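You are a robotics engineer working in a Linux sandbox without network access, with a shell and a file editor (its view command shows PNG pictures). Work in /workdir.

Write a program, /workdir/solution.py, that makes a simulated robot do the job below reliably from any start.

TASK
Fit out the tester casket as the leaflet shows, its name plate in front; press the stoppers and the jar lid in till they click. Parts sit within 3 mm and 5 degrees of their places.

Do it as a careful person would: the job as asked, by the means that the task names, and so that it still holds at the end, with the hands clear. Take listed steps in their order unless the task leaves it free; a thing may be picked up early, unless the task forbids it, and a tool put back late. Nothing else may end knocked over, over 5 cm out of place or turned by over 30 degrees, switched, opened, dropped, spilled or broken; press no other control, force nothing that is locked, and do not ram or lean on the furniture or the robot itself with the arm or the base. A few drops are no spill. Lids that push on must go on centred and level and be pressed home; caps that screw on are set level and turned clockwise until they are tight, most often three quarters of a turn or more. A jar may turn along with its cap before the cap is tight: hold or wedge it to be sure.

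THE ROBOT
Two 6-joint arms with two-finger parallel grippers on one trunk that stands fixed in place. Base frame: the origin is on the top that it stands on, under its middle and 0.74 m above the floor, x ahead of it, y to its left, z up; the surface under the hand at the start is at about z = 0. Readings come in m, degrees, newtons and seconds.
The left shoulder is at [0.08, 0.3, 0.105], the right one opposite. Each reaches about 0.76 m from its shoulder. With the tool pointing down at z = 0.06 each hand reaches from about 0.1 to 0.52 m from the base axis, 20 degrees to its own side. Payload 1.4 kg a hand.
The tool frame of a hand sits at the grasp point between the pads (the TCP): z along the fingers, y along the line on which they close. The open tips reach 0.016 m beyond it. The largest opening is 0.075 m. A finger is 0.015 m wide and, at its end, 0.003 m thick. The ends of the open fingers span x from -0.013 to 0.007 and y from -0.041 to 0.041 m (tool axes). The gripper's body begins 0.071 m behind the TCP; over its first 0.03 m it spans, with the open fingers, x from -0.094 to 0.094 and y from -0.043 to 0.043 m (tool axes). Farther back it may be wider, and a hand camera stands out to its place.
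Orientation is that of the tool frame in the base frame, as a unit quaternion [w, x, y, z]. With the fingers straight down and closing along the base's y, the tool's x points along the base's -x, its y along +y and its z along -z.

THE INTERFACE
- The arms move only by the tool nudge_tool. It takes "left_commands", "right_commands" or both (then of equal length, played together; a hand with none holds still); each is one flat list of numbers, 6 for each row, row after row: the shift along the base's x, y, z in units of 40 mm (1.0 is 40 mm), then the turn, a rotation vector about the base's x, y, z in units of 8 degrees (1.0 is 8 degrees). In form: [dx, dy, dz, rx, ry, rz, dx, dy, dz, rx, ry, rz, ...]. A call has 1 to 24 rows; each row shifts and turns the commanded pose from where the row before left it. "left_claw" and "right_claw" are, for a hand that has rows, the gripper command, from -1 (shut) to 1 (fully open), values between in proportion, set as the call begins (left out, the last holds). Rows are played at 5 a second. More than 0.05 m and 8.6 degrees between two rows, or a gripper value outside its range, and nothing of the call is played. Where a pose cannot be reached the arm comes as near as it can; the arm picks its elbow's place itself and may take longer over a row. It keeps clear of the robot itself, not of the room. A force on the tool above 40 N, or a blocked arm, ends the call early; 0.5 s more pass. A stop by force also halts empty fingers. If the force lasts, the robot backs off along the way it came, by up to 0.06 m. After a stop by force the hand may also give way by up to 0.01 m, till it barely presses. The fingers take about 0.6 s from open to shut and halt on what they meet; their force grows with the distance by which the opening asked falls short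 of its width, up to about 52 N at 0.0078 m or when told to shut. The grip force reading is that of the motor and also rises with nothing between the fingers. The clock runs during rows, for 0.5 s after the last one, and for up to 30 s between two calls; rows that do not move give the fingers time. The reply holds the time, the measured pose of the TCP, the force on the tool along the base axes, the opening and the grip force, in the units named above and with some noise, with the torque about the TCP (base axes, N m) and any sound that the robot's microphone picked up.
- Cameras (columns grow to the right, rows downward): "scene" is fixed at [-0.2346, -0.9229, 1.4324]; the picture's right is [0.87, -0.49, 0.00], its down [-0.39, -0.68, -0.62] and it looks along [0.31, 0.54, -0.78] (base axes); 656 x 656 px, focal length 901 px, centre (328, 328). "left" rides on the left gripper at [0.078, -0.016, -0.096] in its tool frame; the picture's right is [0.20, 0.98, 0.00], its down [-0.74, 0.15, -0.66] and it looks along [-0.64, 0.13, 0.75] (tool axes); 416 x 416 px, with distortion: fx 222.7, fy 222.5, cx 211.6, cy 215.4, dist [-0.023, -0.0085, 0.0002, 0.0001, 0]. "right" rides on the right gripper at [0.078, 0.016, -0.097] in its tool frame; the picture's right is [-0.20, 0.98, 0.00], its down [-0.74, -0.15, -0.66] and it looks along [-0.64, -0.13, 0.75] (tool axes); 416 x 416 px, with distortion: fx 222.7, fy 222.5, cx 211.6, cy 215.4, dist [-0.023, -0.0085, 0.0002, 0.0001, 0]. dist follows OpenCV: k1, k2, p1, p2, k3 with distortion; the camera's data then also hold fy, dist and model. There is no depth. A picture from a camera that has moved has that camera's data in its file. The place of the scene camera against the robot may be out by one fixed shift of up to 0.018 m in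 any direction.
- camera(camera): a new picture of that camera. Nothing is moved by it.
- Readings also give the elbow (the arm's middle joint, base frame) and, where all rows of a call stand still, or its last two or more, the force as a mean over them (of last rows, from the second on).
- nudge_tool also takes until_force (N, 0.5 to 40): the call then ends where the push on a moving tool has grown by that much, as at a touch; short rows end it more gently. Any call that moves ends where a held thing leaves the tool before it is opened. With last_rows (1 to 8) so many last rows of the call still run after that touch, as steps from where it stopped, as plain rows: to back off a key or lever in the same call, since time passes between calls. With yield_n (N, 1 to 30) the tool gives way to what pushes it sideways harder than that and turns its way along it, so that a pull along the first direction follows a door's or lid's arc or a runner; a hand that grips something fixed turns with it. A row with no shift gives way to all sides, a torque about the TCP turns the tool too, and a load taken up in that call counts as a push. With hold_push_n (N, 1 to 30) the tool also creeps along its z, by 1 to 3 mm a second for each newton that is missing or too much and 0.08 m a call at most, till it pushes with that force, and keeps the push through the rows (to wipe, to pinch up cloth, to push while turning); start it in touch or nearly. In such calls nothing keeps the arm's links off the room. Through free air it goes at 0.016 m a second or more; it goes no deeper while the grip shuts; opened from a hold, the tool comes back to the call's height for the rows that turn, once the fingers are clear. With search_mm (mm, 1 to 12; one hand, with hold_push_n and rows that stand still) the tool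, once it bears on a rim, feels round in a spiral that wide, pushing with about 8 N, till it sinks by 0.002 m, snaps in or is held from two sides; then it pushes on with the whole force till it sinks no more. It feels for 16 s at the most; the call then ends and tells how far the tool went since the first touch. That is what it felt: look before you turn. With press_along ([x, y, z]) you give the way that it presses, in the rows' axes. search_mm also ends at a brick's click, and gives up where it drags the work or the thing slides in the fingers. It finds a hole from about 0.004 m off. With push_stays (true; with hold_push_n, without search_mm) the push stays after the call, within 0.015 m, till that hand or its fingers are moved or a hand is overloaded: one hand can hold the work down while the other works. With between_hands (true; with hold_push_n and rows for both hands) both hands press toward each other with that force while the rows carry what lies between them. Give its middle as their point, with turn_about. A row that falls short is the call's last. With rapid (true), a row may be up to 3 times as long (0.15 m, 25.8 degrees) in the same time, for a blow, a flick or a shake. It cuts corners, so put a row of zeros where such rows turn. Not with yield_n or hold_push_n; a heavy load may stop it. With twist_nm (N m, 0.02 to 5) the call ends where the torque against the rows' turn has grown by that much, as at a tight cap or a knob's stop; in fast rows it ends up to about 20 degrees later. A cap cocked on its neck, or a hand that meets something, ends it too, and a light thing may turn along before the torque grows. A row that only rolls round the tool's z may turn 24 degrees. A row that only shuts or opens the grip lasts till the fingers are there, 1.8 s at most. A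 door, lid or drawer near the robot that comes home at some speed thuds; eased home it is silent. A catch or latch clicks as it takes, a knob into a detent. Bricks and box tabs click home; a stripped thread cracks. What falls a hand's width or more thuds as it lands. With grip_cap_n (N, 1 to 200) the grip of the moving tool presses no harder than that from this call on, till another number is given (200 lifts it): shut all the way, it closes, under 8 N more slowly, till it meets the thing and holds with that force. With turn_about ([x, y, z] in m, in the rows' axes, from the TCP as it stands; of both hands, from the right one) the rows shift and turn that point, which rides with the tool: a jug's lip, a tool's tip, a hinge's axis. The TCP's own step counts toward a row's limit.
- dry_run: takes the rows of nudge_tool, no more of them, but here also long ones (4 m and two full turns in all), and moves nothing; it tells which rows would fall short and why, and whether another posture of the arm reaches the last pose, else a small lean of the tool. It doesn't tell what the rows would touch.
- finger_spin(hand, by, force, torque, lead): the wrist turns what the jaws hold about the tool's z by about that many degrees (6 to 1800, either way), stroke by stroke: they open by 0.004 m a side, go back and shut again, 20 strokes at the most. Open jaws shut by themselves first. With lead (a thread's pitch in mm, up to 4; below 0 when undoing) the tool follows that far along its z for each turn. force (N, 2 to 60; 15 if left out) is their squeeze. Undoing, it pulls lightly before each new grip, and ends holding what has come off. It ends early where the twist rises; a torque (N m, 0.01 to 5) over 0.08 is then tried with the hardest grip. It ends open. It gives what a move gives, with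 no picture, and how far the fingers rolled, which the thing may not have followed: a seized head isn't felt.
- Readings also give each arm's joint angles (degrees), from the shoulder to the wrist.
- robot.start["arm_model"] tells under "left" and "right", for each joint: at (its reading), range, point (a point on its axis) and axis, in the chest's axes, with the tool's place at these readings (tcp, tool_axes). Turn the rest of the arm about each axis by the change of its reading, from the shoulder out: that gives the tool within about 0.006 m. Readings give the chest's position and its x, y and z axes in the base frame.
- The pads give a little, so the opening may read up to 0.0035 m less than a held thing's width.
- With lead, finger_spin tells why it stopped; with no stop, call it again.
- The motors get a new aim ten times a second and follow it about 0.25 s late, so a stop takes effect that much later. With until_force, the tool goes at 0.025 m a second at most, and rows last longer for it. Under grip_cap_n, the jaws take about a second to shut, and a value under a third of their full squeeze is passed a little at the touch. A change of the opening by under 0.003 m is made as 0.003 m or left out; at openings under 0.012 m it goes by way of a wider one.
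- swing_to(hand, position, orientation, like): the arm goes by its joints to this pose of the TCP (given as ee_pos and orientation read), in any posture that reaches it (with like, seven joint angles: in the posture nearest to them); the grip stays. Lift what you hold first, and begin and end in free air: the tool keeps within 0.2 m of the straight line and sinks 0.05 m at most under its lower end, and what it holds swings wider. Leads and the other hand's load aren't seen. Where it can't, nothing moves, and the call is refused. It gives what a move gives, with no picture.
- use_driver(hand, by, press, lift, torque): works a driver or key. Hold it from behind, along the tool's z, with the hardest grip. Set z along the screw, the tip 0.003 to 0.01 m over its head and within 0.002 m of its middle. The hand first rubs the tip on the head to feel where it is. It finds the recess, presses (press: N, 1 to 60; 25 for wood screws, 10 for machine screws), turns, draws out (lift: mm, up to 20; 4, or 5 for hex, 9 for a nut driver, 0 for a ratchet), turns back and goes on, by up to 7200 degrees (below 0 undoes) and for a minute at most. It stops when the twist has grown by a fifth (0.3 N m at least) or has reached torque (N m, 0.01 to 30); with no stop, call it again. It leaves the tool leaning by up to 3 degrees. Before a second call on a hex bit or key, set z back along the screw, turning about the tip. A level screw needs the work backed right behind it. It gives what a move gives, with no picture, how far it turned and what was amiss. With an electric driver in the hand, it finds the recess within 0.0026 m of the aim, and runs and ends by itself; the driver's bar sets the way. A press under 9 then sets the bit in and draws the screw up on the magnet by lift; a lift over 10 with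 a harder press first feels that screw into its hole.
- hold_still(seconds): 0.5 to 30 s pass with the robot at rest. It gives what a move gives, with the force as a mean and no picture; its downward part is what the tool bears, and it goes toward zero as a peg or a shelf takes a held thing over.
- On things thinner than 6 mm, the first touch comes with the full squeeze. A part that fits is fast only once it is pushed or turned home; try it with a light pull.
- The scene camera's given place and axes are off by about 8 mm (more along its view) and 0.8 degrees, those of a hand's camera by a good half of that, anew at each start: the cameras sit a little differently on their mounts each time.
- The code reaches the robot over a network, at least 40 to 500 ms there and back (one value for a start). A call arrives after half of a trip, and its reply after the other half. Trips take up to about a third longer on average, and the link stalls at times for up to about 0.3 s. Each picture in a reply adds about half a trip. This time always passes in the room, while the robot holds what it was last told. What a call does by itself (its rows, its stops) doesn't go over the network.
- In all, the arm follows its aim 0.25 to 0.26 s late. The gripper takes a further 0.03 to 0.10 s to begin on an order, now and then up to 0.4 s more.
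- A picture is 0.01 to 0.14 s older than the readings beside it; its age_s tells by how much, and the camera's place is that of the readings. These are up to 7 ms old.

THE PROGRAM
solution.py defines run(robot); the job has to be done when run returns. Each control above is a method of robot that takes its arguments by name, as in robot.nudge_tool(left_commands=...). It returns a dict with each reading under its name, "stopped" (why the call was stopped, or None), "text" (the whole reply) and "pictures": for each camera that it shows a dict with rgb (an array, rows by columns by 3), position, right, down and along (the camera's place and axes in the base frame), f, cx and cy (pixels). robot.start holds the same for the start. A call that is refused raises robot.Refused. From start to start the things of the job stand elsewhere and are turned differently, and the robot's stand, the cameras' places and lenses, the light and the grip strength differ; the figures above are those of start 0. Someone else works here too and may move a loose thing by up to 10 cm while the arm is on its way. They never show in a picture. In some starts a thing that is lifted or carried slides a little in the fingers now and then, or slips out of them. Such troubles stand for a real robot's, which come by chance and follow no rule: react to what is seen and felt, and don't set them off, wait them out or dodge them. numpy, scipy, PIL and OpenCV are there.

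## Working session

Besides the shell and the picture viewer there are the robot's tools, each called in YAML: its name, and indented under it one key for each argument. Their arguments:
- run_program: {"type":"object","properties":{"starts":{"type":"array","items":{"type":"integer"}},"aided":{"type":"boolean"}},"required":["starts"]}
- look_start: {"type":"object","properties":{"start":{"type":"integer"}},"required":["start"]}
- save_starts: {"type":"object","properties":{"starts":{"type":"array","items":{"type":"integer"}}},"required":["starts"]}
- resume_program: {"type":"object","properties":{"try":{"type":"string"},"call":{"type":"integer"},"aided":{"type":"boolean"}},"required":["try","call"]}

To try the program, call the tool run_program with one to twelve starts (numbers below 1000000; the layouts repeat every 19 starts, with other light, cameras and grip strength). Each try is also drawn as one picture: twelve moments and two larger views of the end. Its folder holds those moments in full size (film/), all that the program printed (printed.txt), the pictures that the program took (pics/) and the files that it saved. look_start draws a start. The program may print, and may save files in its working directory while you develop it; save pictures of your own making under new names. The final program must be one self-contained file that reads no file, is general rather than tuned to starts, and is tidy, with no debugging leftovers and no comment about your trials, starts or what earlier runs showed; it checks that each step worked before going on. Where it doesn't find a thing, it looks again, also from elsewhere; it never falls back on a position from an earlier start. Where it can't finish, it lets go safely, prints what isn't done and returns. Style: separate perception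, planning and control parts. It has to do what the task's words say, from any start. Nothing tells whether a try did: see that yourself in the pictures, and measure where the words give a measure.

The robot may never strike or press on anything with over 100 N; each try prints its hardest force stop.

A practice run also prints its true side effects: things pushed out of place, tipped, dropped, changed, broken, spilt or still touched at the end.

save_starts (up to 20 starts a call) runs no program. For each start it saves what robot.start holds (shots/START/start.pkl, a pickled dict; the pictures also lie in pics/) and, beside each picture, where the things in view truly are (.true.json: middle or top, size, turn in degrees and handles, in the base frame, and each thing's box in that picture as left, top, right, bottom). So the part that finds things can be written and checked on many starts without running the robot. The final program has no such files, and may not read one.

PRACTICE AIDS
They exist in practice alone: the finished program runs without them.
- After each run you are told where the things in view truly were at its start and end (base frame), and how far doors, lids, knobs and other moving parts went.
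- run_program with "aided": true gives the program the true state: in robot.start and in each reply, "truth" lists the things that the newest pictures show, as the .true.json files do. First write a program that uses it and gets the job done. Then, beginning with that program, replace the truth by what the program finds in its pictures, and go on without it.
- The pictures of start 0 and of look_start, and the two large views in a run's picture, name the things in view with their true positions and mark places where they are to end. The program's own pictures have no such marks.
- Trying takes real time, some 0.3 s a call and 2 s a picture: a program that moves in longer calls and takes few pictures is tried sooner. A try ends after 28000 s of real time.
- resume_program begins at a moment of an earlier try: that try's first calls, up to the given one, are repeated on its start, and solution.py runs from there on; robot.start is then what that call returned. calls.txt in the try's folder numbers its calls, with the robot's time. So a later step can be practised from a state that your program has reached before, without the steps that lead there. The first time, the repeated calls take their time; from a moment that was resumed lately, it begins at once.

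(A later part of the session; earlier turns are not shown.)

```bash
cd /workdir; cat src/a_base.py src/b_shapes.py src/c_vision.py
```

```text
"""Fit out the tester casket as its leaflet shows, name plate towards the robot.

The file has four parts:
  geometry    frames, the arm's kinematics and the sizes of the parts
  perception  pictures, edge models, the calibration of the arms, finding the parts
  planning    clearances, grasps, places and paths
  control     moving the arms, and the steps of the job
Lengths are in metres and angles in degrees, but for twists, which hold radians.
"""
import contextlib
import copy
import itertools
from dataclasses import dataclass, field

import cv2
import numpy as np
from scipy import ndimage
from scipy.sparse.csgraph import dijkstra
from scipy.spatial.transform import Rotation

# ======================================================================================
# Geometry
# ======================================================================================

MM = 0.001
DEG = np.pi / 180
UP = np.array([0.0, 0.0, 1.0])
SIDES = {"left": 1, "right": -1}
ARM_BASES = {side: np.array([0.06, 0.3 * sign, 0.105]) for side, sign in SIDES.items()}


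def note(*items):  # DEV
    pass  # DEV


def unit(v):
    return v / (np.linalg.norm(v, axis=-1, keepdims=True) + 1e-12)


def wrap(angle, period=360.0):
    return (angle + period / 2) % period - period / 2


def heading(v):
    return np.arctan2(v[..., 1], v[..., 0]) / DEG


def shift(*offset):
    """The frame of a pure shift, from three numbers or from an array of vectors."""
    offset = np.asarray(offset[0] if len(offset) == 1 else offset, float)
    frame = np.zeros(offset.shape[:-1] + (4, 4)) + np.eye(4)
    frame[..., :3, 3] = offset
    return frame


def at(x, y, z):
    """The frame of a shift in mm."""
    return shift(x * MM, y * MM, z * MM)


def upwards(height):
    return shift(0, 0, height)


def turn(axis, angle):
    """The frame of a turn about 'x', 'y' or 'z'; the angle may be an array."""
    angle = np.asarray(angle, float) * DEG
    i, j = {"x": (1, 2), "y": (2, 0), "z": (0, 1)}[axis]
    frame = np.zeros(angle.shape + (4, 4)) + np.eye(4)
    frame[..., i, i] = frame[..., j, j] = np.cos(angle)
    frame[..., j, i] = np.sin(angle)
    frame[..., i, j] = -np.sin(angle)
    return frame


def on_table(x, y, yaw=0.0, z=0.0):
    return shift(x, y, z) @ turn("z", yaw)


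def invert(frame):
    result = np.zeros_like(frame) + np.eye(4)
    result[..., :3, :3] = np.swapaxes(frame[..., :3, :3], -1, -2)
    result[..., :3, 3] = -np.einsum("...ji,...j->...i", frame[..., :3, :3], frame[..., :3, 3])
    return result


def apply(frame, points):
    """Points (n by 3, or one) carried by a frame, or by each of an array of frames."""
    points = np.asarray(points, float)
    if points.ndim == 1:
        return frame[..., :3, :3] @ points + frame[..., :3, 3]
    return points @ np.swapaxes(frame[..., :3, :3], -1, -2) + frame[..., None, :3, 3]


def from_twist(twist):
    twist = np.asarray(twist, float)
    frame = shift(twist[..., :3])
    frame[..., :3, :3] = Rotation.from_rotvec(twist[..., 3:]).as_matrix()
    return frame


def to_twist(frame):
    return np.concatenate([frame[..., :3, 3], Rotation.from_matrix(frame[..., :3, :3]).as_rotvec()], -1)


def about(point, motion):
    """The motion with its turn centred on the point."""
    return shift(point) @ motion @ shift(-np.asarray(point))


def between(start, end, count):
    """Frames along the straight way from start (left out) to end."""
    step = to_twist(invert(start) @ end)
    return start @ from_twist(np.linspace(0, 1, count + 1)[1:, None] * step)


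def tilt_of(frame):
    return np.arccos(np.clip(frame[..., 2, 2], -1, 1)) / DEG


def spread(x, y, z, rx, ry, rz):
    """The covariance of a twist from its standard deviations in mm and degrees."""
    return np.diag(np.array([x * MM, y * MM, z * MM, rx * DEG, ry * DEG, rz * DEG]) ** 2)


def carried(covariance, frame):
    """The covariance of a twist about this frame, for a twist about the frame that it is given in."""
    adjoint = np.kron(np.eye(2), frame[:3, :3])
    adjoint[:3, 3:] = np.cross(frame[:3, 3], frame[:3, :3].T).T
    return adjoint @ covariance @ adjoint.T


FINGERS_DOWN = turn("y", 180)


class Linkage:
    """Kinematics of one arm. Joints: swing, shoulder, elbow, pitch, side, roll."""

    FOOT, UPPER, FORE, WRIST = 0.02, 0.264, np.hypot(0.245, 0.06), 0.074
    CRANK = np.arctan2(0.06, 0.245) / DEG
    HAND = np.array([0.044, 0.0, 0.1663])
    LOW = np.array([-148.0, -88.0, 2.0, -88.0, -88.0, -118.0])
    HIGH = np.array([148.0, 118.0, 175.0, 88.0, 88.0, 118.0])

    def __init__(self, base):
        self.base = np.asarray(base, float)

    def links(self, q):
        """The frames of the shoulder, the elbow, the wrist and the hand's root."""
        swing, shoulder, elbow, pitch, side, roll = np.moveaxis(np.asarray(q, float), -1, 0)
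        upper = shift(self.base) @ turn("z", swing) @ shift(self.FOOT, 0, 0) @ turn("y", shoulder)
        fore = upper @ shift(0, 0, self.UPPER) @ turn("y", elbow - self.CRANK)
        wrist = fore @ shift(0, 0, self.FORE) @ turn("y", pitch + self.CRANK - 180)
        hand = wrist @ shift(0, 0, -self.WRIST) @ turn("x", side) @ turn("z", roll) @ FINGERS_DOWN
        return upper, fore, wrist, hand

    def forward(self, q):
        return self.links(q)[3] @ shift(self.HAND)

    def inverse(self, tool):
        """Joint angles for tool poses; a pose out of reach gives an elbow beyond its range."""
        root = apply(tool, -self.HAND) - self.base
        swing = heading(root)
        rest = turn("z", -swing) @ tool @ FINGERS_DOWN
        pitch = np.arctan2(rest[..., 0, 2], rest[..., 2, 2])
        side = -np.arcsin(np.clip(rest[..., 1, 2], -1, 1))
        roll = np.arctan2(rest[..., 1, 0], rest[..., 1, 1])
        out = np.hypot(root[..., 0], root[..., 1]) - self.FOOT + self.WRIST * np.sin(pitch)
        up = root[..., 2] + self.WRIST * np.cos(pitch)
        cosine = (out**2 + up**2 - self.UPPER**2 - self.FORE**2) / (2 * self.UPPER * self.FORE)
        bend = np.arccos(np.clip(cosine, -1, 1))
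        lean = np.arctan2(out, up) - np.arctan2(self.FORE * np.sin(bend), self.UPPER + self.FORE * np.cos(bend))
        elbow = bend / DEG + self.CRANK
        wrist = 180 + (pitch - lean) / DEG - elbow
        return np.stack([swing, lean / DEG, np.where(cosine < 1, elbow, -90), wrist, side / DEG, roll / DEG], -1)

    def margin(self, q):
        """Degrees left to the nearest joint end; a nearly straight elbow counts as one."""
        ends = np.minimum(q - self.LOW, self.HIGH - q).min(-1)
        return np.minimum(ends, q[..., 2] - self.CRANK - 12)

    def torques(self, q, force, point):
        """Joint torques from a force on the hand at a point (both in the base frame)."""
        upper, fore, wrist, hand = self.links(q)
        axes = np.stack([upper[..., :3, 1] * 0 + UP, upper[..., :3, 1], fore[..., :3, 1], wrist[..., :3, 1],
                         wrist[..., :3, 0], -hand[..., :3, 2]], -2)
        pivots = np.stack([upper[..., :3, 3] * 0 + self.base] + [f[..., :3, 3] for f in (upper, fore, wrist, hand, hand)], -2)
        return (axes * np.cross(np.asarray(point)[..., None, :] - pivots, force)).sum(-1)

    def weight_torques(self, q):
        upper, fore, wrist, hand = self.links(q)
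        torques = self.torques(q, -9.8 * UP, apply(hand, [0.015, 0, 0.04]))
        torques[..., :2] += self.torques(q, -13 * UP, fore[..., :3, 3])[..., :2]
        torques[..., :3] += self.torques(q, -9.8 * UP, wrist[..., :3, 3])[..., :3]
        return torques
# ======================================================================================
# Geometry: the shapes of the parts and of the hand (sizes in mm)
# ======================================================================================


def stroke(*corners, step=2.5):
    """Edge points (place and direction) along the lines from corner to corner."""
    points = []
    for start, end in zip(np.array(corners[:-1], float), np.array(corners[1:], float)):
        length = np.linalg.norm(end - start)
        trim = min(0.3, 2.0 / length)
        shares = np.linspace(trim, 1 - trim, max(1, int(length / step)))[:, None]
        points.append(np.c_[(start + shares * (end - start)) * MM, np.tile(unit(end - start), (len(shares), 1))])
    return np.vstack(points)


def rectangle(half_x, half_y, z):
    return [(sx * half_x, sy * half_y, z) for sx, sy in ((1, 1), (-1, 1), (-1, -1), (1, -1), (1, 1))]


def box_edges(half_x, half_y, height, step=2.5):
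    foot, top = rectangle(half_x, half_y, 0), rectangle(half_x, half_y, height)
    return np.vstack([stroke(*corners, step=step) for corners in [foot, top, *zip(foot[:4], top)]])


def block(half_x, half_y, bottom, top, x=0.0, y=0.0, rounding=0.0):
    return np.array([x, y, (bottom + top) / 2, half_x, half_y, (top - bottom) / 2, rounding]) * MM


def drum(radius, bottom, top):
    return block(radius, radius, bottom, top, rounding=radius)


def crossed(blocks, eye, points, margin):
    """Whether the sight lines from the eye to the points pass through any of the blocks."""
    rays = 1 / (points - eye + 1e-9)[:, None]
    middle, half = (blocks[:, :3] - eye) * rays, np.abs((blocks[:, 3:6] + margin) * rays)
    enter, leave = (middle - half).max(-1), (middle + half).min(-1)
    return ((enter < leave) & (enter < 1) & (leave > 0)).any(1)


class Shape:
    """A solid that stands on z = 0: blocks that cover it, and the edges that a picture shows of it.

    A turned part has a profile of (radius, z), from the bottom up and over the top inwards;
    creases are the corners of the profile that show as rings even where they are no outline.
    With a bevel, the lines are the edges of the first block, and are rounded by that radius.
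    """

    def __init__(self, blocks, lines=np.zeros((0, 6)), profile=(), creases=(), bevel=0.0):
        self.blocks, self.lines, self.bevel = np.array(blocks), lines, bevel * MM
        self.profile, self.creases = np.array(profile, float) * MM, creases
        signs = np.array(list(itertools.product((-1, 1), repeat=3)))
        self.corners = (self.blocks[:, None, :3] + self.blocks[:, None, 3:6] * signs).reshape(-1, 3)
        self.middle = (self.corners.min(0) + self.corners.max(0)) / 2
        self.radius = np.linalg.norm(self.corners - self.middle, axis=1).max()
        grid = np.array(list(itertools.product(np.linspace(-1, 1, 5), (-1, 0, 1), (-1, 1))))
        skin = (self.blocks[:, None, :3] + self.blocks[:, None, 3:6] * grid).reshape(-1, 3)
        self.skin = skin[self.distance(skin) < 1.5 * MM]

    def distance(self, points):
        """How far points (in the shape's frame) are outside it."""
        beyond = np.abs(points[..., None, :] - self.blocks[:, :3]) - self.blocks[:, 3:6]
        x, y, z = beyond[..., 0] + self.blocks[:, 6], beyond[..., 1] + self.blocks[:, 6], beyond[..., 2]
        flat = np.hypot(np.maximum(x, 0), np.maximum(y, 0)) + np.minimum(np.maximum(x, y), 0) - self.blocks[:, 6]
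        return (np.hypot(np.maximum(flat, 0), np.maximum(z, 0)) + np.minimum(np.maximum(flat, z), 0)).min(-1)

    def edges(self, eye):
        """The edge points that can be seen from the eye (in the shape's frame)."""
        edges = np.vstack([self._bevelled(eye) if self.bevel else self.lines, *self._outline(eye)])
        square = self.blocks[self.blocks[:, 6] < self.blocks[:, 3] / 2]
        hidden = crossed(square, eye, edges[:, :3], -0.9 * MM)
        if len(self.profile):
            steps = np.array([1.5, 3, 5, 8, 12, 17, 24, 34])[:, None, None] * MM
            probes = edges[:, :3] + steps * unit(eye - edges[:, :3])
            outer = self.profile[:self.profile[:, 1].argmax() + 1]
            radii = np.interp(probes[..., 2], outer[:, 1], outer[:, 0], left=0, right=0)
            hidden |= (np.hypot(probes[..., 0], probes[..., 1]) < radii - 0.25 * MM).any(0)
        return edges[~hidden]

    def _bevelled(self, eye):
        points, along = self.lines[:, :3], self.lines[:, 3:]
        outward = np.sign(points - self.blocks[0, :3]) * (np.abs(along) < 0.5)
        across = unit(np.cross(along, points - eye))
        share = (across * outward).sum(1, keepdims=True)
        normals = np.where(np.abs(share) > 1, across * np.sign(share), unit(outward))
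        return np.c_[points + self.bevel * (normals - outward), along]

    def _outline(self, eye):
        away, towards = np.hypot(eye[0], eye[1]) + 1e-9, np.arctan2(eye[1], eye[0])

        def facing(index, angles):
            (r0, z0), (r1, z1) = self.profile[index:index + 2]
            return (z1 - z0) * (away * np.cos(angles - towards) - r0) - (r1 - r0) * (eye[2] - z0) > 0

        for index, ((r0, z0), (r1, z1)) in enumerate(zip(self.profile[:-1], self.profile[1:])):
            cosine = (r0 + (r1 - r0) * (eye[2] - z0) / (z1 - z0)) / away if z1 > z0 else 2
            for angle in towards + np.arccos(cosine) * np.array([1, -1]) if abs(cosine) < 1 else ():
                outward = np.array([np.cos(angle), np.sin(angle), 0])
                yield stroke((r0 * outward + z0 * UP) / MM, (r1 * outward + z1 * UP) / MM, step=1.5)
            if index:
                angles = np.linspace(0, 2 * np.pi, int(r0 / (0.25 * MM)), endpoint=False)
                below, above = facing(index - 1, angles), facing(index, angles)
                angles = angles[below | above if index in self.creases else below != above]
                cos, sin = np.cos(angles), np.sin(angles)
                yield np.c_[r0 * cos, r0 * sin, z0 + 0 * cos, -sin, cos, 0 * cos]


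def panel(half_length, slots=()):
    """A divider, with slots in its top edge."""
    stops = [-half_length] + [slot + side * 2.35 for slot in slots for side in (-1, 1)] + [half_length]
    lines = [stroke((-half_length, y, 0), (half_length, y, 0), step=4) for y in (-2, 2)]
    lines += [stroke((x, y, 0), (x, y, 30), step=6) for x in (-half_length, half_length) for y in (-2, 2)]
    lines += [stroke((x0, y, 30), (x1, y, 30)) for x0, x1 in zip(stops[::2], stops[1::2]) for y in (-2, 2)]
    lines += [stroke((x, -2.6, 30), (x, 2.6, 30), step=1) for x in stops]
    return Shape([block(half_length, 2, 0, 30)], np.vstack(lines))


FLOOR, RIM = 10.5 * MM, 41 * MM
CASKET = Shape([block(93, 51, 0, 11)] + [block(93, 5.5, 0, 41, y=y) for y in (-45.5, 45.5)]
               + [block(5.5, 51, 0, 41, x=x) for x in (-87.5, 87.5)],
               np.vstack([box_edges(93, 51, 41, step=3.5), stroke(*rectangle(82, 40, 41), step=3.5)]))
LONG_DIVIDER, SHORT_DIVIDER = panel(85.5, (-42, 0, 42)), panel(43.5)
DECANTER = Shape([block(17.5, 17.5, 0, 46, rounding=2), drum(11.5, 46, 49), drum(9.5, 49, 63)],
                 box_edges(17.5, 17.5, 46, step=2),
                 [(11.7, 46), (9, 49), (9, 60), (9.6, 61), (9.6, 63), (5.8, 63), (5.5, 58)], creases=(5,), bevel=2.4)
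JAR = Shape([drum(17.5, 0, 56)], profile=[(0, 0), (17.7, 0), (17.7, 55), (15.8, 55), (15.8, 45)], creases=(3,))
FUNNEL = Shape([drum(17.5, 0, 8), drum(14, 8, 16), drum(9, 16, 26), drum(4, 26, 56)],
               profile=[(0, 0), (17.7, 0), (17.7, 3), (4, 27.5), (2.7, 55.7), (0, 55.7)], creases=(4,))
LID = Shape([drum(17.5, 0, 13), drum(6, 13, 27)],
            profile=[(0, 8), (17.6, 8), (17.6, 9), (6, 13), (6, 24.2), (4, 26.2), (0, 26.7)])
STOPPER = Shape([drum(5.5, 0, 11.5), drum(9, 11.5, 26), drum(7, 26, 32), drum(3, 32, 38.5)],
                profile=[(0, 0), (3.9, 0), (5.3, 2), (5.3, 11.4), (8.4, 11.4), (8.4, 25), (6.5, 29.5), (2.3, 34.5),
                         (0.5, 38.5)], creases=(3,))

DIVIDER_RACK = Shape([block(104, 60, 0, 18)], box_edges(104, 60, 18, step=5))
STOPPER_RACK = Shape([block(126, 19, 0, 20)], box_edges(126, 19, 20, step=5))
LEAFLET = Shape([block(80 - 0.29 * low, 215, low, high, x=80 + 0.29 * low)
                 for low, high in itertools.pairwise((0, 20, 50, 90, 140, 200, 270))],
                stroke((60, 212, 104), (0, 212, 0), (0, -212, 0), (60, -212, 104), step=5))
ARM_FOOT = Shape([block(38, 102, 0, 6), drum(42, 0, 130)])
POLE = Shape([drum(56, 0, 60), drum(30, 60, 200)])

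# Room that a hand has to keep out of: round the robot's own parts, and where things may be that are not found yet.
ROUND_FOOT = Shape([block(52, 116, 0, 42, rounding=20), drum(50, 0, 150)])
ROUND_POLE = Shape([drum(58, 0, 60), drum(52, 60, 400)])
ROUND_PARKED_ARM = Shape([drum(70, 0, 480), block(150, 90, 110, 480, x=130)])
OVER_TABLE = Shape([block(450, 700, 0, 66, x=300)])
BEFORE_LEAFLET = Shape([block(200, 420, 0, 400, x=650)])
BACK_WALL = Shape([block(50, 800, 0, 800, x=750)])

# Cuts through a finger: z, the x of its heel, and the y of its inner and outer face less half the opening.
FINGER_CUTS = np.array([(15.5, -3.5, -0.15, 2.4), (-14, -29.8, 0.6, 7.6), (-29, -46, 1.4, 13.9), (-42, -68, 2.2, 19.4),
                        (-51, -98, 2.8, 24.5), (-68, -98, 3.5, 25)])
FINGER_FRONT = 6.4
FINGER_CORNERS = np.array([[(x, y, z) for x in (heel, FINGER_FRONT) for y in (inner, outer)]
                           for z, heel, inner, outer in FINGER_CUTS])
FINGER_EDGES = np.vstack([stroke(*FINGER_CORNERS[:2, 0], step=2), stroke(*FINGER_CORNERS[:4, 3], step=2)])
FINGER_SKIN = np.vstack([FINGER_CORNERS[0] * MM] + [
    stroke(*(share * FINGER_CORNERS[:, face] + (1 - share) * FINGER_CORNERS[:, face + 2]), step=step)[:, :3]
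    for face in (0, 1) for share, step in ((0, 7), (0.35, 12), (0.7, 12), (1, 7))])
HAND_BODY = Shape([block(54, 62, -100, -66, x=-44)])
HAND_BALLS = np.array([(x, y, -84, 19) for x in (-80, -44, -8) for y in (-40, 0, 40)]
                      + [(-44, 0, -115, 32), (-44, 0, -145, 32), (-44, 0, -175, 40), (10, 0, -120, 12),
                         (35, 0, -116, 16), (60, 0, -112, 20)]) * MM


def both_fingers(points, opening):
    """Points (or edge points) of one finger, laid out for both in the tool's frame."""
    points = points + np.eye(points.shape[-1])[1] * opening / 2
    return np.concatenate([points, points * np.tile([1, -1, 1], points.shape[-1] // 3)])
# ======================================================================================
# Perception: pictures and edge fitting
# ======================================================================================


class View:
    """One picture with its lens and the camera's pose as far as it is known."""

    DIRECTIONS = 12

    def __init__(self, picture):
        self.rgb = np.asarray(picture["rgb"])
        self.focal = np.array([picture["f"], picture.get("fy", picture["f"])], float)
        self.centre = np.array([picture["cx"], picture["cy"]]) - 0.5
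        self.distortion = np.array(picture.get("dist", np.zeros(5)), float)
        self.pose = shift(picture["position"])
        axes = np.c_[picture["right"], picture["down"], picture["along"]]
        self.pose[:3, :3] = Rotation.from_matrix(axes).as_matrix()
        self.smooth = cv2.GaussianBlur(self.rgb.astype(np.float32), (0, 0), 0.55)
        self.dim = 0.15 * float(np.median(self.smooth)) + 5
        self.clear = np.zeros(self.rgb.shape[:2], bool)
        self.clear[3:-3, 3:-3] = True
        self.posture = self.table_colour = self._distances = None

    @property
    def eye(self):
        return self.pose[:3, 3]

    def project(self, points):
        local = (points - self.eye) @ self.pose[:3, :3]
        depth = np.maximum(local[..., 2], 1e-3)
        x, y = local[..., 0] / depth, local[..., 1] / depth
        k1, k2, p1, p2 = self.distortion[:4]
        r2 = np.minimum(x * x + y * y, 2.5)
        gain = 1 + r2 * (k1 + k2 * r2)
        flat = np.stack([x * gain + 2 * p1 * x * y + p2 * (r2 + 2 * x * x),
                         y * gain + 2 * p2 * x * y + p1 * (r2 + 2 * y * y)], -1)
        return flat * self.focal + self.centre

    def rays(self, pixels):
        lens = np.array([[self.focal[0], 0, self.centre[0]], [0, self.focal[1], self.centre[1]], [0, 0, 1]])
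        flat = cv2.undistortPoints(np.array(pixels, float).reshape(-1, 1, 2), lens, self.distortion)[:, 0]
        return np.c_[flat, np.ones(len(flat))] @ self.pose[:3, :3].T

    def at_height(self, pixels, z):
        rays = self.rays(pixels)
        return self.eye + rays * (z - self.eye[2]) / np.minimum(rays[:, 2:], -1e-3)

    def lookup(self, image, pixels):
        """The image's values at the nearest pixels."""
        index = np.clip(np.rint(pixels), 0, len(self.clear) - 1).astype(int)
        return image[index[..., 1], index[..., 0]]

    def colours(self, pixels):
        grid = pixels.astype(np.float32).reshape(len(pixels), -1, 2)
        values = cv2.remap(self.smooth, grid, None, cv2.INTER_CUBIC, borderMode=cv2.BORDER_REPLICATE)
        return np.maximum(values, 0).reshape(pixels.shape[:-1] + (3,))

    def outline(self, points, margin):
        """The pixels that a convex body covers."""
        mask = np.zeros(self.clear.shape, np.uint8)
        points = points[unit(points - self.eye) @ self.pose[:3, 2] > 0.1]
        if len(points):
            hull = cv2.convexHull(np.rint(self.project(points)).astype(np.int32))
            cv2.polylines(cv2.fillPoly(mask, [hull], 1), [hull], True, 1, 2 * margin + 1)
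        return mask > 0

    def cover_hand(self, tool, opening):
        for piece in both_fingers(np.concatenate([FINGER_CORNERS[:-1], FINGER_CORNERS[1:]], 1) * MM, opening):
            self.clear &= ~self.outline(apply(tool, piece), 2)
        self.clear &= ~self.outline(apply(tool, HAND_BODY.corners), 4)
        self.clear[345:] = False

    def edge_distances(self):
        """For each direction, the distance of every pixel from an edge that runs that way."""
        if self._distances is None:
            image = cv2.GaussianBlur(np.log(self.smooth + self.dim), (0, 0), 0.6)
            gx, gy = cv2.Sobel(image, cv2.CV_32F, 1, 0) / 8, cv2.Sobel(image, cv2.CV_32F, 0, 1) / 8
            even, odd = (gx * gx - gy * gy).mean(2), 2 * (gx * gy).mean(2)
            angle, strength = np.arctan2(odd, even) / 2, np.sqrt(np.hypot(even, odd))
            rows, columns = np.indices(angle.shape, np.float32)
            ridge = strength > 0.03
            for sign in (1, -1):
                ridge &= strength >= cv2.remap(strength, columns + sign * np.cos(angle),
                                               rows + sign * np.sin(angle), cv2.INTER_LINEAR)
            layers = [ridge & (np.cos(2 * (angle - k * np.pi / self.DIRECTIONS)) > 0.8) for k in range(self.DIRECTIONS)]
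            self._distances = np.stack([cv2.distanceTransform((~layer).astype(np.uint8), cv2.DIST_L2, 3)
                                        for layer in layers])
        return self._distances


@dataclass
class Fit:
    """A model laid on a picture."""

    pose: np.ndarray
    information: np.ndarray  # what the picture alone tells about a twist of the pose
    support: float  # the share of the visible edge points that lie on an edge
    count: int  # how many edge points were visible
    surprise: float  # how far the pose is from the expected one, in standard deviations


def edge_pixels(view, edges, poses):
    """Where edge points fall in the picture, and the edges' normals there."""
    pixels = view.project(apply(poses, edges[:, :3]))
    along = unit(view.project(apply(poses, edges[:, :3] + 2e-4 * edges[:, 3:6])) - pixels)
    return pixels, along[..., ::-1] * [-1, 1]


def rough_scores(view, edges, poses, blur):
    """How well each of many poses puts the edges on like-directed edges of the picture."""
    pixels, normals = edge_pixels(view, edges, poses)
    layer = np.rint(heading(normals) / 180 * view.DIRECTIONS).astype(int) % view.DIRECTIONS
    index = np.clip(np.rint(pixels), 0, len(view.clear) - 1).astype(int)
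    near = np.exp(-0.5 * (view.edge_distances()[layer, index[..., 1], index[..., 0]] / blur) ** 2)
    return np.where(view.clear[index[..., 1], index[..., 0]], near, 0.35).mean(-1)


def seek_edges(view, pixels, normals, reach):
    """Offsets along the normals to the likeliest edge, and its contrast."""
    steps = np.arange(-reach - 1, reach + 1.01, 0.5)
    line = pixels[:, None] + steps[:, None] * normals[:, None]
    sideways = (normals[:, ::-1] * [1, -1])[:, None]
    profile = view.colours(np.stack([line - sideways, line, line + sideways], 2)).mean(2)
    change = profile[:, 2:] - profile[:, :-2]
    slope = np.linalg.norm(change, axis=-1)
    contrast = np.linalg.norm(change / (profile[:, 1:-1] + view.dim), axis=-1)[:, 1:-1]
    before, middle, after = slope[:, :-2], slope[:, 1:-1], slope[:, 2:]
    contrast = contrast * ((middle >= before) & (middle > after))
    offsets = steps[2:-2] + 0.25 * (before - after) / np.minimum(before - 2 * middle + after, -1e-6)
    best = np.arange(len(pixels)), (np.sqrt(contrast) * np.exp(-0.5 * (steps[2:-2] / reach) ** 2)).argmax(1)
    return np.clip(offsets[best], -reach - 1, reach + 1), contrast[best]


def refine(view, model, expected, covariance, start=None, reaches=(3, 2, 1.5, 1.5)):
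    """Pull a model onto the picture's edges. model(pose) gives its visible edge points."""
    twist = np.zeros(6) if start is None else start.copy()
    stiffness = np.linalg.inv(covariance)
    nudges = np.vstack([np.zeros(6), 1e-5 * np.eye(6)])
    for reach in reaches:
        pose = expected @ from_twist(twist)
        edges = model(pose)
        edges = edges[view.lookup(view.clear, view.project(apply(pose, edges[:, :3])))]
        if len(edges) < 8:
            return Fit(expected, np.zeros((6, 6)), 0.0, len(edges), 0.0)
        pixels, normals = edge_pixels(view, edges, pose)
        offsets, contrast = seek_edges(view, pixels, normals, reach)
        found = pixels + offsets[:, None] * normals
        trust = np.clip(contrast / 0.08 - 0.4, 0, 1) * min(1.0, 60 / len(edges)) / (reach / 3) ** 2
        for _ in range(3):
            trial = view.project(apply(expected @ from_twist(twist + nudges), edges[:, :3]))
            misses = ((trial - found) * normals).sum(-1)
            slopes = (misses[1:] - misses[0]).T / 1e-5
            weights = trust / (1 + (misses[0] * 2.5 / reach) ** 2) ** 2
            information = slopes.T @ (slopes * weights[:, None])
            twist -= np.linalg.solve(information + stiffness, slopes.T @ (weights * misses[0]) + stiffness @ twist)
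    support = np.mean((np.abs(misses[0]) < 0.8) & (contrast > 0.05))
    return Fit(expected @ from_twist(twist), information, support, len(edges), np.sqrt(twist @ stiffness @ twist))


def locate(view, model, expected, covariance, samples=2400, keep=4):
    """Search all round the expected pose, then refine the best few guesses."""
    edges = model(expected)
    if len(edges) < 8:
        return Fit(expected, np.zeros((6, 6)), 0.0, 0, 0.0)
    edges = edges[np.linspace(0, len(edges) - 1, min(80, len(edges))).astype(int)]
    random, root = np.random.default_rng(0), np.linalg.cholesky(covariance)
    guesses = np.zeros((1, 6))
    for scatter, blur, share in ((1.2, 2.2, 1.0), (0.3, 1.5, 0.5), (0.1, 1.2, 0.25)):
        guesses = np.repeat(guesses, int(samples * share) // len(guesses), 0)
        guesses = guesses + scatter * random.normal(size=guesses.shape)
        scores = rough_scores(view, edges, expected @ from_twist(guesses @ root.T), blur)
        guesses = guesses[np.argsort(0.003 * (guesses**2).sum(1) - scores)[:30]]
    fits = [refine(view, model, expected, covariance, root @ guess) for guess in guesses[:keep]]
    fits.append(refine(view, model, expected, covariance))
    return max(fits, key=lambda fit: fit.support * min(1.0, fit.count / 30) - 0.004 * fit.surprise**2)
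```

```bash
cd /workdir; cat src/d_calib.py src/e_bench.py src/f_find.py
```

```text
# ======================================================================================
# Perception: where the hands and cameras truly are
# ======================================================================================


@dataclass
class Posture:
    """An arm as its motors tell it: the angles, on which side of its play each joint is, and a load's torques."""

    side: str
    angles: np.ndarray
    play: np.ndarray = 0
    torques: np.ndarray = 0


class Calibration:
    """Least squares over the errors of both arms and the places of landmarks on the table.

    An arm has 30 numbers: for each joint an offset, a sag under load and a play (degrees), a
    twist for its camera's mount, and a twist of the whole arm about the tool's place at rest,
    where the readings are nearly right. A landmark has three: x, y and yaw.
    """

    USUAL = np.r_[np.zeros(6), 0, 0.04, 0.06, 0.5, 1.0, 0.5, -0.16, -0.03, -0.01, -0.01, -0.04, -0.05,
                  np.zeros(10), -1.0 * DEG, 0]
    DOUBT = np.r_[0.8, 0.7, 0.8, 3.5, 1.5, 3.5, 1e-3, 0.04, 0.06, 0.3, 0.6, 1.0, 0.05, 0.03, 0.03, 0.03, 0.04, 0.06,
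                  [4 * MM] * 3, [0.45 * DEG] * 3, [2 * MM] * 3, 0.3 * DEG, 0.5 * DEG, 0.2 * DEG]
    JITTER = np.array([0.06, 0.05, 0.05, 0.08, 0.08, 0.1])
    BLOCKS = {"left": np.arange(30), "right": np.arange(30, 60)}

    def __init__(self, linkages, mounts, rests):
        self.linkages, self.mounts, self.rests = linkages, mounts, rests
        self.prior, self.doubt = np.tile(self.USUAL, 2), np.tile(self.DOUBT, 2)
        self.values, self.covariance = self.prior.copy(), np.diag(self.doubt**2)
        self.sightings = []

    def _errors(self, posture, numbers):
        """True joint angles less the read ones."""
        load = self.linkages[posture.side].weight_torques(posture.angles) + posture.torques
        return numbers[..., :6] + numbers[..., 6:12] * load + numbers[..., 12:18] * posture.play

    def _footing(self, side, numbers):
        linkage, rest = self.linkages[side], self.rests[side]
        bent = linkage.forward(rest + self._errors(Posture(side, rest), numbers))
        return shift(linkage.forward(rest)[:3, 3]) @ from_twist(numbers[..., 24:30]) @ shift(-bent[..., :3, 3])

    def tool(self, posture, numbers=None):
        """The true pose of the tool."""
        numbers = self.values[self.BLOCKS[posture.side]] if numbers is None else numbers
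        bent = self.linkages[posture.side].forward(posture.angles + self._errors(posture, numbers))
        return self._footing(posture.side, numbers) @ bent

    def angles(self, side, tool, play=0, torques=0):
        """The joint readings at which the tool truly has this pose."""
        numbers = self.values[self.BLOCKS[side]]
        true = self.linkages[side].inverse(invert(self._footing(side, numbers)) @ tool)
        return true - self._errors(Posture(side, true - numbers[:6], play, torques), numbers)

    def mount(self, side, numbers=None):
        numbers = self.values[self.BLOCKS[side]] if numbers is None else numbers
        return self.mounts[side] @ from_twist(numbers[..., 18:24])

    def camera(self, posture):
        return self.tool(posture) @ self.mount(posture.side)

    def add_landmark(self, pose):
        """A new landmark near the pose; gives the indices of its numbers."""
        first = len(self.values)
        place, doubt = [pose[0, 3], pose[1, 3], heading(pose[:3, 0])], np.array([0.03, 0.03, 10.0])
        self.prior, self.doubt = np.r_[self.prior, place], np.r_[self.doubt, doubt]
        self.values = np.r_[self.values, place]
        self.covariance = np.pad(self.covariance, (0, 3))
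        self.covariance[first:, first:] = np.diag(doubt**2)
        return np.arange(first, first + 3)

    def place(self, landmark):
        return on_table(*self.values[landmark])

    def _predict(self, posture, landmark):
        """A landmark (or, with None, the tool) as seen from the hand's camera, with its slopes."""
        indices = self.BLOCKS[posture.side] if landmark is None else np.r_[self.BLOCKS[posture.side], landmark]
        numbers = self.values[indices] + np.vstack([np.zeros(len(indices)), 1e-5 * np.eye(len(indices))])
        seen = invert(self.mount(posture.side, numbers))
        if landmark is not None:
            places = shift(np.c_[numbers[:, 30:32], np.zeros(len(numbers))]) @ turn("z", numbers[:, 32])
            seen = seen @ invert(self.tool(posture, numbers)) @ places
        slopes = to_twist(invert(seen[0]) @ seen[1:]).T / 1e-5
        noise = (slopes[:, :6] * self.JITTER**2) @ slopes[:, :6].T + spread(0.15, 0.15, 0.15, 0.03, 0.03, 0.03)
        return seen[0], indices, slopes, noise

    def uncertainty(self, posture, landmark):
        """The covariance of a landmark's twist against the hand's camera."""
        _, indices, slopes, noise = self._predict(posture, landmark)
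        return slopes @ self.covariance[np.ix_(indices, indices)] @ slopes.T + noise

    def _terms(self, posture, landmark, seen, information, tolerance=np.inf):
        predicted, indices, slopes, noise = self._predict(posture, landmark)
        weight = information @ np.linalg.inv(np.eye(6) + noise @ information)
        miss = to_twist(invert(predicted) @ seen)
        note("chi", posture.side, miss @ weight @ miss) if tolerance < 30 and miss @ weight @ miss > 15 else 0  # DEV
        weight = weight / (1 + (miss @ weight @ miss / tolerance) ** 2)
        wanted = slopes @ (self.values - self.prior)[indices] + miss
        return indices, slopes.T @ weight @ slopes, slopes.T @ weight @ wanted

    def observe(self, posture, landmark, seen, information):
        """Take in one sighting, given in the camera's frame."""
        sighting = (posture, landmark, seen, information)
        self.sightings.append((sighting, self._terms(*sighting)))
        self._solve()

    def polish(self):
        """Go over all sightings again with what is known by now; those that fit badly lose their weight."""
        for tolerance in (np.inf, 200, 80, 40, 30, 25):
            self.sightings = [(sighting, self._terms(*sighting, tolerance)) for sighting, _ in self.sightings]
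            self._solve()

    def _solve(self):
        information, pull = np.diag(self.doubt**-2.0), np.zeros(len(self.values))
        for _, (indices, matrix, vector) in self.sightings:
            information[np.ix_(indices, indices)] += matrix
            pull[indices] += vector
        scale = np.outer(self.doubt, self.doubt)
        self.covariance = np.linalg.inv(information * scale) * scale
        self.values = self.prior + self.covariance @ pull
# ======================================================================================
# Perception: measuring a thing whose place is roughly known
# ======================================================================================

UPRIGHT = np.eye(4)
IN_DIVIDER_RACK = at(0, 0, 7)
IN_STOPPER_RACK = at(0, 0, 9)
LYING_STOPPER = at(0, 0, 9) @ turn("y", -90) @ at(0, 0, -18)


def flattened(frame):
    return on_table(frame[0, 3], frame[1, 3], heading(frame[:3, 0]))


@dataclass(eq=False)
class Thing:
    """Something on the table. Its stance is its pose against its spot on the table's plane."""

    name: str
    shape: Shape
    pose: np.ndarray = None  # None while it has not been found
    stance: np.ndarray = field(default_factory=lambda: UPRIGHT)
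    place: np.ndarray = None  # its pose against the casket, once it is in there

    @property
    def spot(self):
        return flattened(self.pose @ invert(self.stance))

    @property
    def middle(self):
        return apply(self.pose, self.shape.middle)


def in_front(view, thing, others):
    """Those of the others that may stand between the camera and the thing."""
    way, result = thing.middle - view.eye, []
    for other in others:
        share = np.clip((other.middle - view.eye) @ way / (way @ way), 0, 1)
        miss = np.linalg.norm(other.middle - view.eye - share * way)
        if other is not thing and miss < other.shape.radius + thing.shape.radius:
            result.append(other)
    return result


def unhidden(view, points, others):
    """Which of the points lie in the clear part of the picture, with none of the others before them."""
    seen = view.lookup(view.clear, view.project(points))
    for other in others:
        local = invert(other.pose)
        seen[seen] = ~crossed(other.shape.blocks, apply(local, view.eye), apply(local, points[seen]), -0.5 * MM)
    return seen


def model_of(view, thing, others):
    """A function from the thing's pose to its edge points that can be seen in the view."""
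    others = in_front(view, thing, others)

    def model(pose):
        edges = thing.shape.edges(apply(invert(pose), view.eye))
        return edges[unhidden(view, apply(pose, edges[:, :3]), others)]

    return model


def measure(view, thing, others, slack=3.0, twist=3.0):
    """Fit a thing at rest that may be some mm (slack) and degrees (twist) from where it is believed."""
    doubt = carried(spread(slack, slack, 0.8, 0.3, 0.3, twist), invert(thing.stance))
    return locate(view, model_of(view, thing, others), thing.spot @ thing.stance, doubt)
# ======================================================================================
# Perception: finding the things
# ======================================================================================

# Ranges of hue, saturation and value, in a picture that is balanced on the table's colour.
TABLE_COLOUR = np.array([1.08, 1.05, 0.87])
PAINTS = {
    "red": ((-14, 11), (0.5, 2), (0.35, 9)), "green": ((100, 175), (0.2, 2), (0.2, 9)),
    "blue": ((200, 246), (0.25, 2), (0.2, 9)), "purple": ((250, 305), (0.18, 2), (0.2, 9)),
    "yellow": ((37, 62), (0.58, 2), (0.45, 9)), "white": ((-180, 400), (-1, 0.125), (0.62, 9)),
    "gold": ((38, 64), (0.4, 2), (0.45, 9)), "copper": ((14, 33), (0.48, 2), (0.35, 9)),
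    "dark": ((-180, 400), (-1, 2), (-1, 0.47)), "rosewood": ((-25, 21), (0.25, 0.75), (0.1, 1.3)),
    "wood": ((22, 42), (0.33, 0.7), (0.25, 9)),
}
COLOURS = ("red", "green", "blue", "purple", "yellow", "white")
GRID = 3 * MM
TABLE_GRID = np.stack(np.meshgrid(np.arange(-0.07, 0.72, GRID), np.arange(-0.63, 0.63, GRID), indexing="ij"), -1)


@dataclass
class Sign:
    """How a thing shows from above: flat patches of paint (None is the colour in its name)."""

    stance: np.ndarray
    patches: list
    yaws: np.ndarray = (0,)  # the turns of the patches to try
    twist: float = 1.0  # how far its true turn may be from theirs


SIGNS = {
    CASKET: [Sign(UPRIGHT, [("rosewood", block(93, 51, 30, 30))], np.arange(0, 180, 5), 4)],
    LEAFLET: [Sign(UPRIGHT, [("white", block(25, 212, 5, 5, x=25))], np.arange(-20, 21, 2), 2)],
    DIVIDER_RACK: [Sign(UPRIGHT, [("wood", block(104, 60, 18, 18))], np.arange(0, 180, 4), 3)],
    STOPPER_RACK: [Sign(UPRIGHT, [("wood", block(126, 19, 18, 18))], np.arange(0, 180, 3), 2)],
    DECANTER: [Sign(UPRIGHT, [(None, drum(17, 30, 30))], twist=25)],
    JAR: [Sign(UPRIGHT, [("dark", drum(14, 54, 54))])],
    FUNNEL: [Sign(UPRIGHT, [("copper", drum(15, 6, 6))])],
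    LID: [Sign(UPRIGHT, [("white", drum(16, 10, 10))])],
    STOPPER: [Sign(LYING_STOPPER, [("gold", block(10, 7, 10, 10, x=-3, rounding=5)),
                                   ("white", block(4, 4, 10, 10, x=12))], np.arange(0, 360, 15), 10)],
}


def table_colour(views):
    points = np.c_[TABLE_GRID[40:190:3, 15:-15:3].reshape(-1, 2), np.zeros(50 * 130)]
    colours = np.vstack([view.lookup(view.smooth, view.project(points[unhidden(view, points, ())])) for view in views])
    greys = colours.mean(1, keepdims=True) + 1
    return np.median(colours / greys, 0) * np.median(greys)


def painted(view, paint):
    """How well each pixel has the paint."""
    balanced = (view.smooth / view.table_colour * TABLE_COLOUR).astype(np.float32)
    hue, saturation, value = cv2.split(cv2.cvtColor(balanced, cv2.COLOR_RGB2HSV))
    match = np.ones_like(hue)
    for level, (low, high), soft in zip((wrap(hue - 145) + 145, saturation, value), PAINTS[paint], (4, 0.05, 0.1)):
        match *= np.clip(0.5 + np.minimum(level - low, high - level) / soft, 0, 1)
    return match


def paint_share(views, points, paint, others):
    """The share of the paint where the views show the points, and in how many views that is."""
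    seen = [view.lookup(painted(view, paint), view.project(points[unhidden(view, points, others)])) for view in views]
    count = sum(map(len, seen))
    return sum(map(np.sum, seen)) / max(count, 1), count / len(points)


def paint_map(views, paint, level, others):
    """For each cell of the table's grid at a level, the share of the views in which it has the paint."""
    points = np.c_[TABLE_GRID.reshape(-1, 2), np.full(TABLE_GRID.size // 2, level)]
    total, weights = np.zeros(len(points)), np.full(len(points), 1e-3)
    for view in views:
        free = view.clear.copy()
        for other in others:
            free &= ~view.outline(apply(other.pose, other.shape.corners), 1)
        cells = np.flatnonzero(unit(points - view.eye) @ view.pose[:3, 2] > 0.6)
        pixels = view.project(points[cells])
        weight = view.lookup(free, pixels) * unit(view.eye - points[cells])[:, 2] ** 3
        total[cells] += weight * view.lookup(painted(view, paint), pixels)
        weights[cells] += weight
    return (total / (weights + 0.03)).reshape(TABLE_GRID.shape[:2]).astype(np.float32)


def likely_spots(views, thing, sign, others, count):
    """The spots where the sign's patches fit best, with none of their paint round them."""
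    scores = np.zeros((len(sign.yaws),) + TABLE_GRID.shape[:2], np.float32)
    for paint, patch in sign.patches:
        shares = paint_map(views, paint or thing.name.split()[0], patch[2], others)
        reach = int((np.linalg.norm(np.abs(patch[:2]) + patch[3:5]) + 0.016) / GRID)
        cells = np.stack(np.mgrid[-reach:reach + 1, -reach:reach + 1, :1], -1)[:, :, 0] * GRID + patch[2] * UP
        for score, yaw in zip(scores, sign.yaws):
            away = Shape([patch]).distance(apply(turn("z", -yaw), cells))
            inside, around = away < 1e-6, (away > 5 * MM) & (away < 14 * MM)
            score += cv2.filter2D(shares, -1, inside / inside.sum() - around / around.sum()) / len(sign.patches)
    best = scores.max(0)
    peaks = np.argwhere((best == ndimage.maximum_filter(best, 9)) & (best > 0.1))
    peaks = sorted(map(tuple, peaks), key=lambda peak: -best[peak])[:count]
    return [(best[peak], on_table(*TABLE_GRID[peak], sign.yaws[scores[:, peak[0], peak[1]].argmax()])) for peak in peaks]


def confirm(views, thing, others, twist):
    """Fit the thing in the views that show most of it; gives the share of its edges that they bear out."""

    def worth(view):
        shown = unhidden(view, apply(thing.pose, thing.shape.skin), in_front(view, thing, others)).mean()
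        return shown**2 * np.sqrt(abs(unit(view.eye - thing.middle)[2])) / np.linalg.norm(view.eye - thing.middle)

    ranked = sorted(((worth(view), index) for index, view in enumerate(views)), reverse=True)
    supports, slack = [], 6.0
    for value, index in ranked[:3]:
        if value > max(0.3 * ranked[0][0], 0.1):
            fit = measure(views[index], thing, others, slack, twist)
            supports.append(fit.support * min(1.0, fit.count / 25))
            if supports[-1] > 0.5 and slack > 2.5:
                thing.pose, slack, twist = flattened(fit.pose @ invert(thing.stance)) @ thing.stance, 2.5, min(twist, 4)
    return (max(supports) + np.mean(supports)) / 2 if supports else 0.0


def overlaps(thing, others):
    points = apply(thing.pose, 0.8 * thing.shape.skin + 0.2 * thing.shape.middle)
    points = points[points[:, 2] > 21 * MM] if thing.stance is IN_STOPPER_RACK or thing.stance is IN_DIVIDER_RACK else points
    return any(other.shape.distance(apply(invert(other.pose), points)).min() < -0.5 * MM for other in others)


def guesses(views, thing, others, count, hints):
    """Poses worth a closer look: score by colour, pose, stance, and doubt about the turn."""
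    for sign in SIGNS.get(thing.shape, ()):
        for score, spot in likely_spots(views, thing, sign, others, count):
            yield score, spot @ sign.stance, sign.stance, sign.twist
    for spot, stance, paint in hints:
        share, _ = paint_share(views, apply(spot @ stance, thing.shape.middle[None] + 7 * MM * UP), paint, others)
        yield share, spot @ stance, stance, 2.0


def find(views, missing, others, hints=()):
    """Look for things that are all alike, and give the best places found to as many of them as there are."""
    found = []
    for score, pose, stance, twist in guesses(views, missing[0], others, 2 * len(missing) + 2, hints):
        guess = Thing(missing[0].name, missing[0].shape, pose, stance)
        support = confirm(views, guess, others, twist) if score > 0.25 else 0.0
        note("find", guess.name, guess.spot[:2, 3], heading(guess.spot[:3, 0]), score, support) if score > 0.4 else 0  # DEV
        if support > 0.55 and score + 1.5 * support > 1.42:
            found.append((score + 1.5 * support, guess))
    missing, others = list(missing), list(others)
    for _, guess in sorted(found, key=lambda entry: -entry[0]):
        if missing and not overlaps(guess, others):
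            others.append(missing.pop(0))
            others[-1].pose, others[-1].stance = guess.pose, guess.stance


def free_fit(view, model, expected, covariance):
    """Search by the covariance, then let go of it, so that the fit says what the picture alone says."""
    start = locate(view, model, expected, covariance, samples=4800, keep=8).pose
    return refine(view, model, start, spread(8, 8, 8, 4, 4, 4))


def spot_casket(view, others):
    """The casket's pose from one view whose own pose may be some degrees out, or None."""
    for score, spot in likely_spots([view], Thing("", CASKET), SIGNS[CASKET][0], others, 3):
        fit = free_fit(view, model_of(view, Thing("", CASKET, spot), others), spot, spread(8, 8, 7, 2.2, 2.2, 5))
        note("spot", spot[:2, 3], score, fit.support, fit.count)  # DEV
        if fit.support > 0.7 and fit.count > 120 and abs(fit.pose[2, 3]) < 0.03:
            return fit.pose
    return None


def plate_evidence(views, casket, others):
    """Above 0 if the name plate is on the casket's -y side, as its frame has it; below 0 if on the other."""
    evidence = 0.0
    for side in (1, -1):
        points = apply(casket.pose, [(x * MM, -side * 51.5 * MM, z * MM) for x in range(-36, 37, 4) for z in (12, 20, 28)])
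        facing = [view for view in views if unit(view.eye - points.mean(0)) @ casket.pose[:3, 1] * side < -0.25]
        share, count = paint_share(facing, points, "gold", [other for other in others if other is not casket])
        note("plate", side, share, count)  # DEV
        evidence += side * (min(share, 0.4) - 0.2) / 0.2 * min(count, 1.0)
    return evidence


class Bench:
    """All that is known of the things on the table."""

    RACK_SLOTS = {LONG_DIVIDER: [at(0, 48, 0)], SHORT_DIVIDER: [at(-52, 0, 0), at(52, 0, 0), at(0, -48, 0)]}
    RACK_HOLES = [at(x, 0, 0) for x in range(-105, 106, 42)]

    def __init__(self):
        self.casket, self.leaflet = Thing("casket", CASKET), Thing("leaflet", LEAFLET)
        self.divider_rack, self.stopper_rack = Thing("divider rack", DIVIDER_RACK), Thing("stopper rack", STOPPER_RACK)
        self.fixtures = [self.leaflet, self.divider_rack, self.stopper_rack]
        self.parts = ([Thing("long divider", LONG_DIVIDER)] + [Thing("short divider", SHORT_DIVIDER) for _ in range(3)]
                      + [Thing(f"{colour} decanter", DECANTER) for colour in COLOURS]
                      + [Thing("jar", JAR), Thing("funnel", FUNNEL), Thing("lid", LID)]
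                      + [Thing("stopper", STOPPER) for _ in range(6)])
        self.stands = [Thing("pole", POLE, np.eye(4))] + [Thing("arm's foot", ARM_FOOT, on_table(*base[:2]))
                                                          for base in ARM_BASES.values()]

    @property
    def things(self):
        return [self.casket] + self.fixtures + self.parts

    @property
    def known(self):
        return [thing for thing in self.things if thing.pose is not None]

    def besides(self, thing):
        return [other for other in self.known if other is not thing]

    @property
    def missing(self):
        return [thing for thing in self.things if thing.pose is None]

    def loose(self, name=None):
        return [part for part in self.parts if part.place is None and name in (None, part.name)]

    def fitted(self, name):
        return next((part for part in self.parts if part.place is not None and part.name == name), None)

    def move_casket(self, pose):
        """Put the casket and all that is in it at the pose; None if it is lost."""
        self.casket.pose = pose
        for part in self.parts:
            if part.place is not None:
                part.pose = None if pose is None else pose @ part.place

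    def find(self, views, wanted):
        """Look in the views for those of the wanted things that have no place."""
        for name, alike in itertools.groupby([thing for thing in wanted if thing.pose is None], lambda thing: thing.name):
            alike = list(alike)
            find(views, alike, self.known + self.stands, self._hints(alike[0].shape))
            if alike[0] is self.divider_rack and self.divider_rack.pose is not None:
                self._turn_rack(views)

    def _hints(self, shape):
        if shape is STOPPER and self.stopper_rack.pose is not None:
            return [(self.stopper_rack.pose @ hole, IN_STOPPER_RACK, "gold") for hole in self.RACK_HOLES]
        if shape in self.RACK_SLOTS and self.divider_rack.pose is not None:
            return [(self.divider_rack.pose @ slot, IN_DIVIDER_RACK, "wood") for slot in self.RACK_SLOTS[shape]]
        return ()

    def _turn_rack(self, views):
        """The rack alone looks the same both ways round; the long divider tells which way it stands."""

        def support(pose):
            guess = Thing("", LONG_DIVIDER, pose @ self.RACK_SLOTS[LONG_DIVIDER][0] @ IN_DIVIDER_RACK, IN_DIVIDER_RACK)
            return confirm(views, guess, self.known, 1.0)

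        note("rack", [support(self.divider_rack.pose @ turn("z", yaw)) for yaw in (0, 180)])  # DEV
        self.divider_rack.pose = max((self.divider_rack.pose @ turn("z", yaw) for yaw in (0, 180)), key=support)
```

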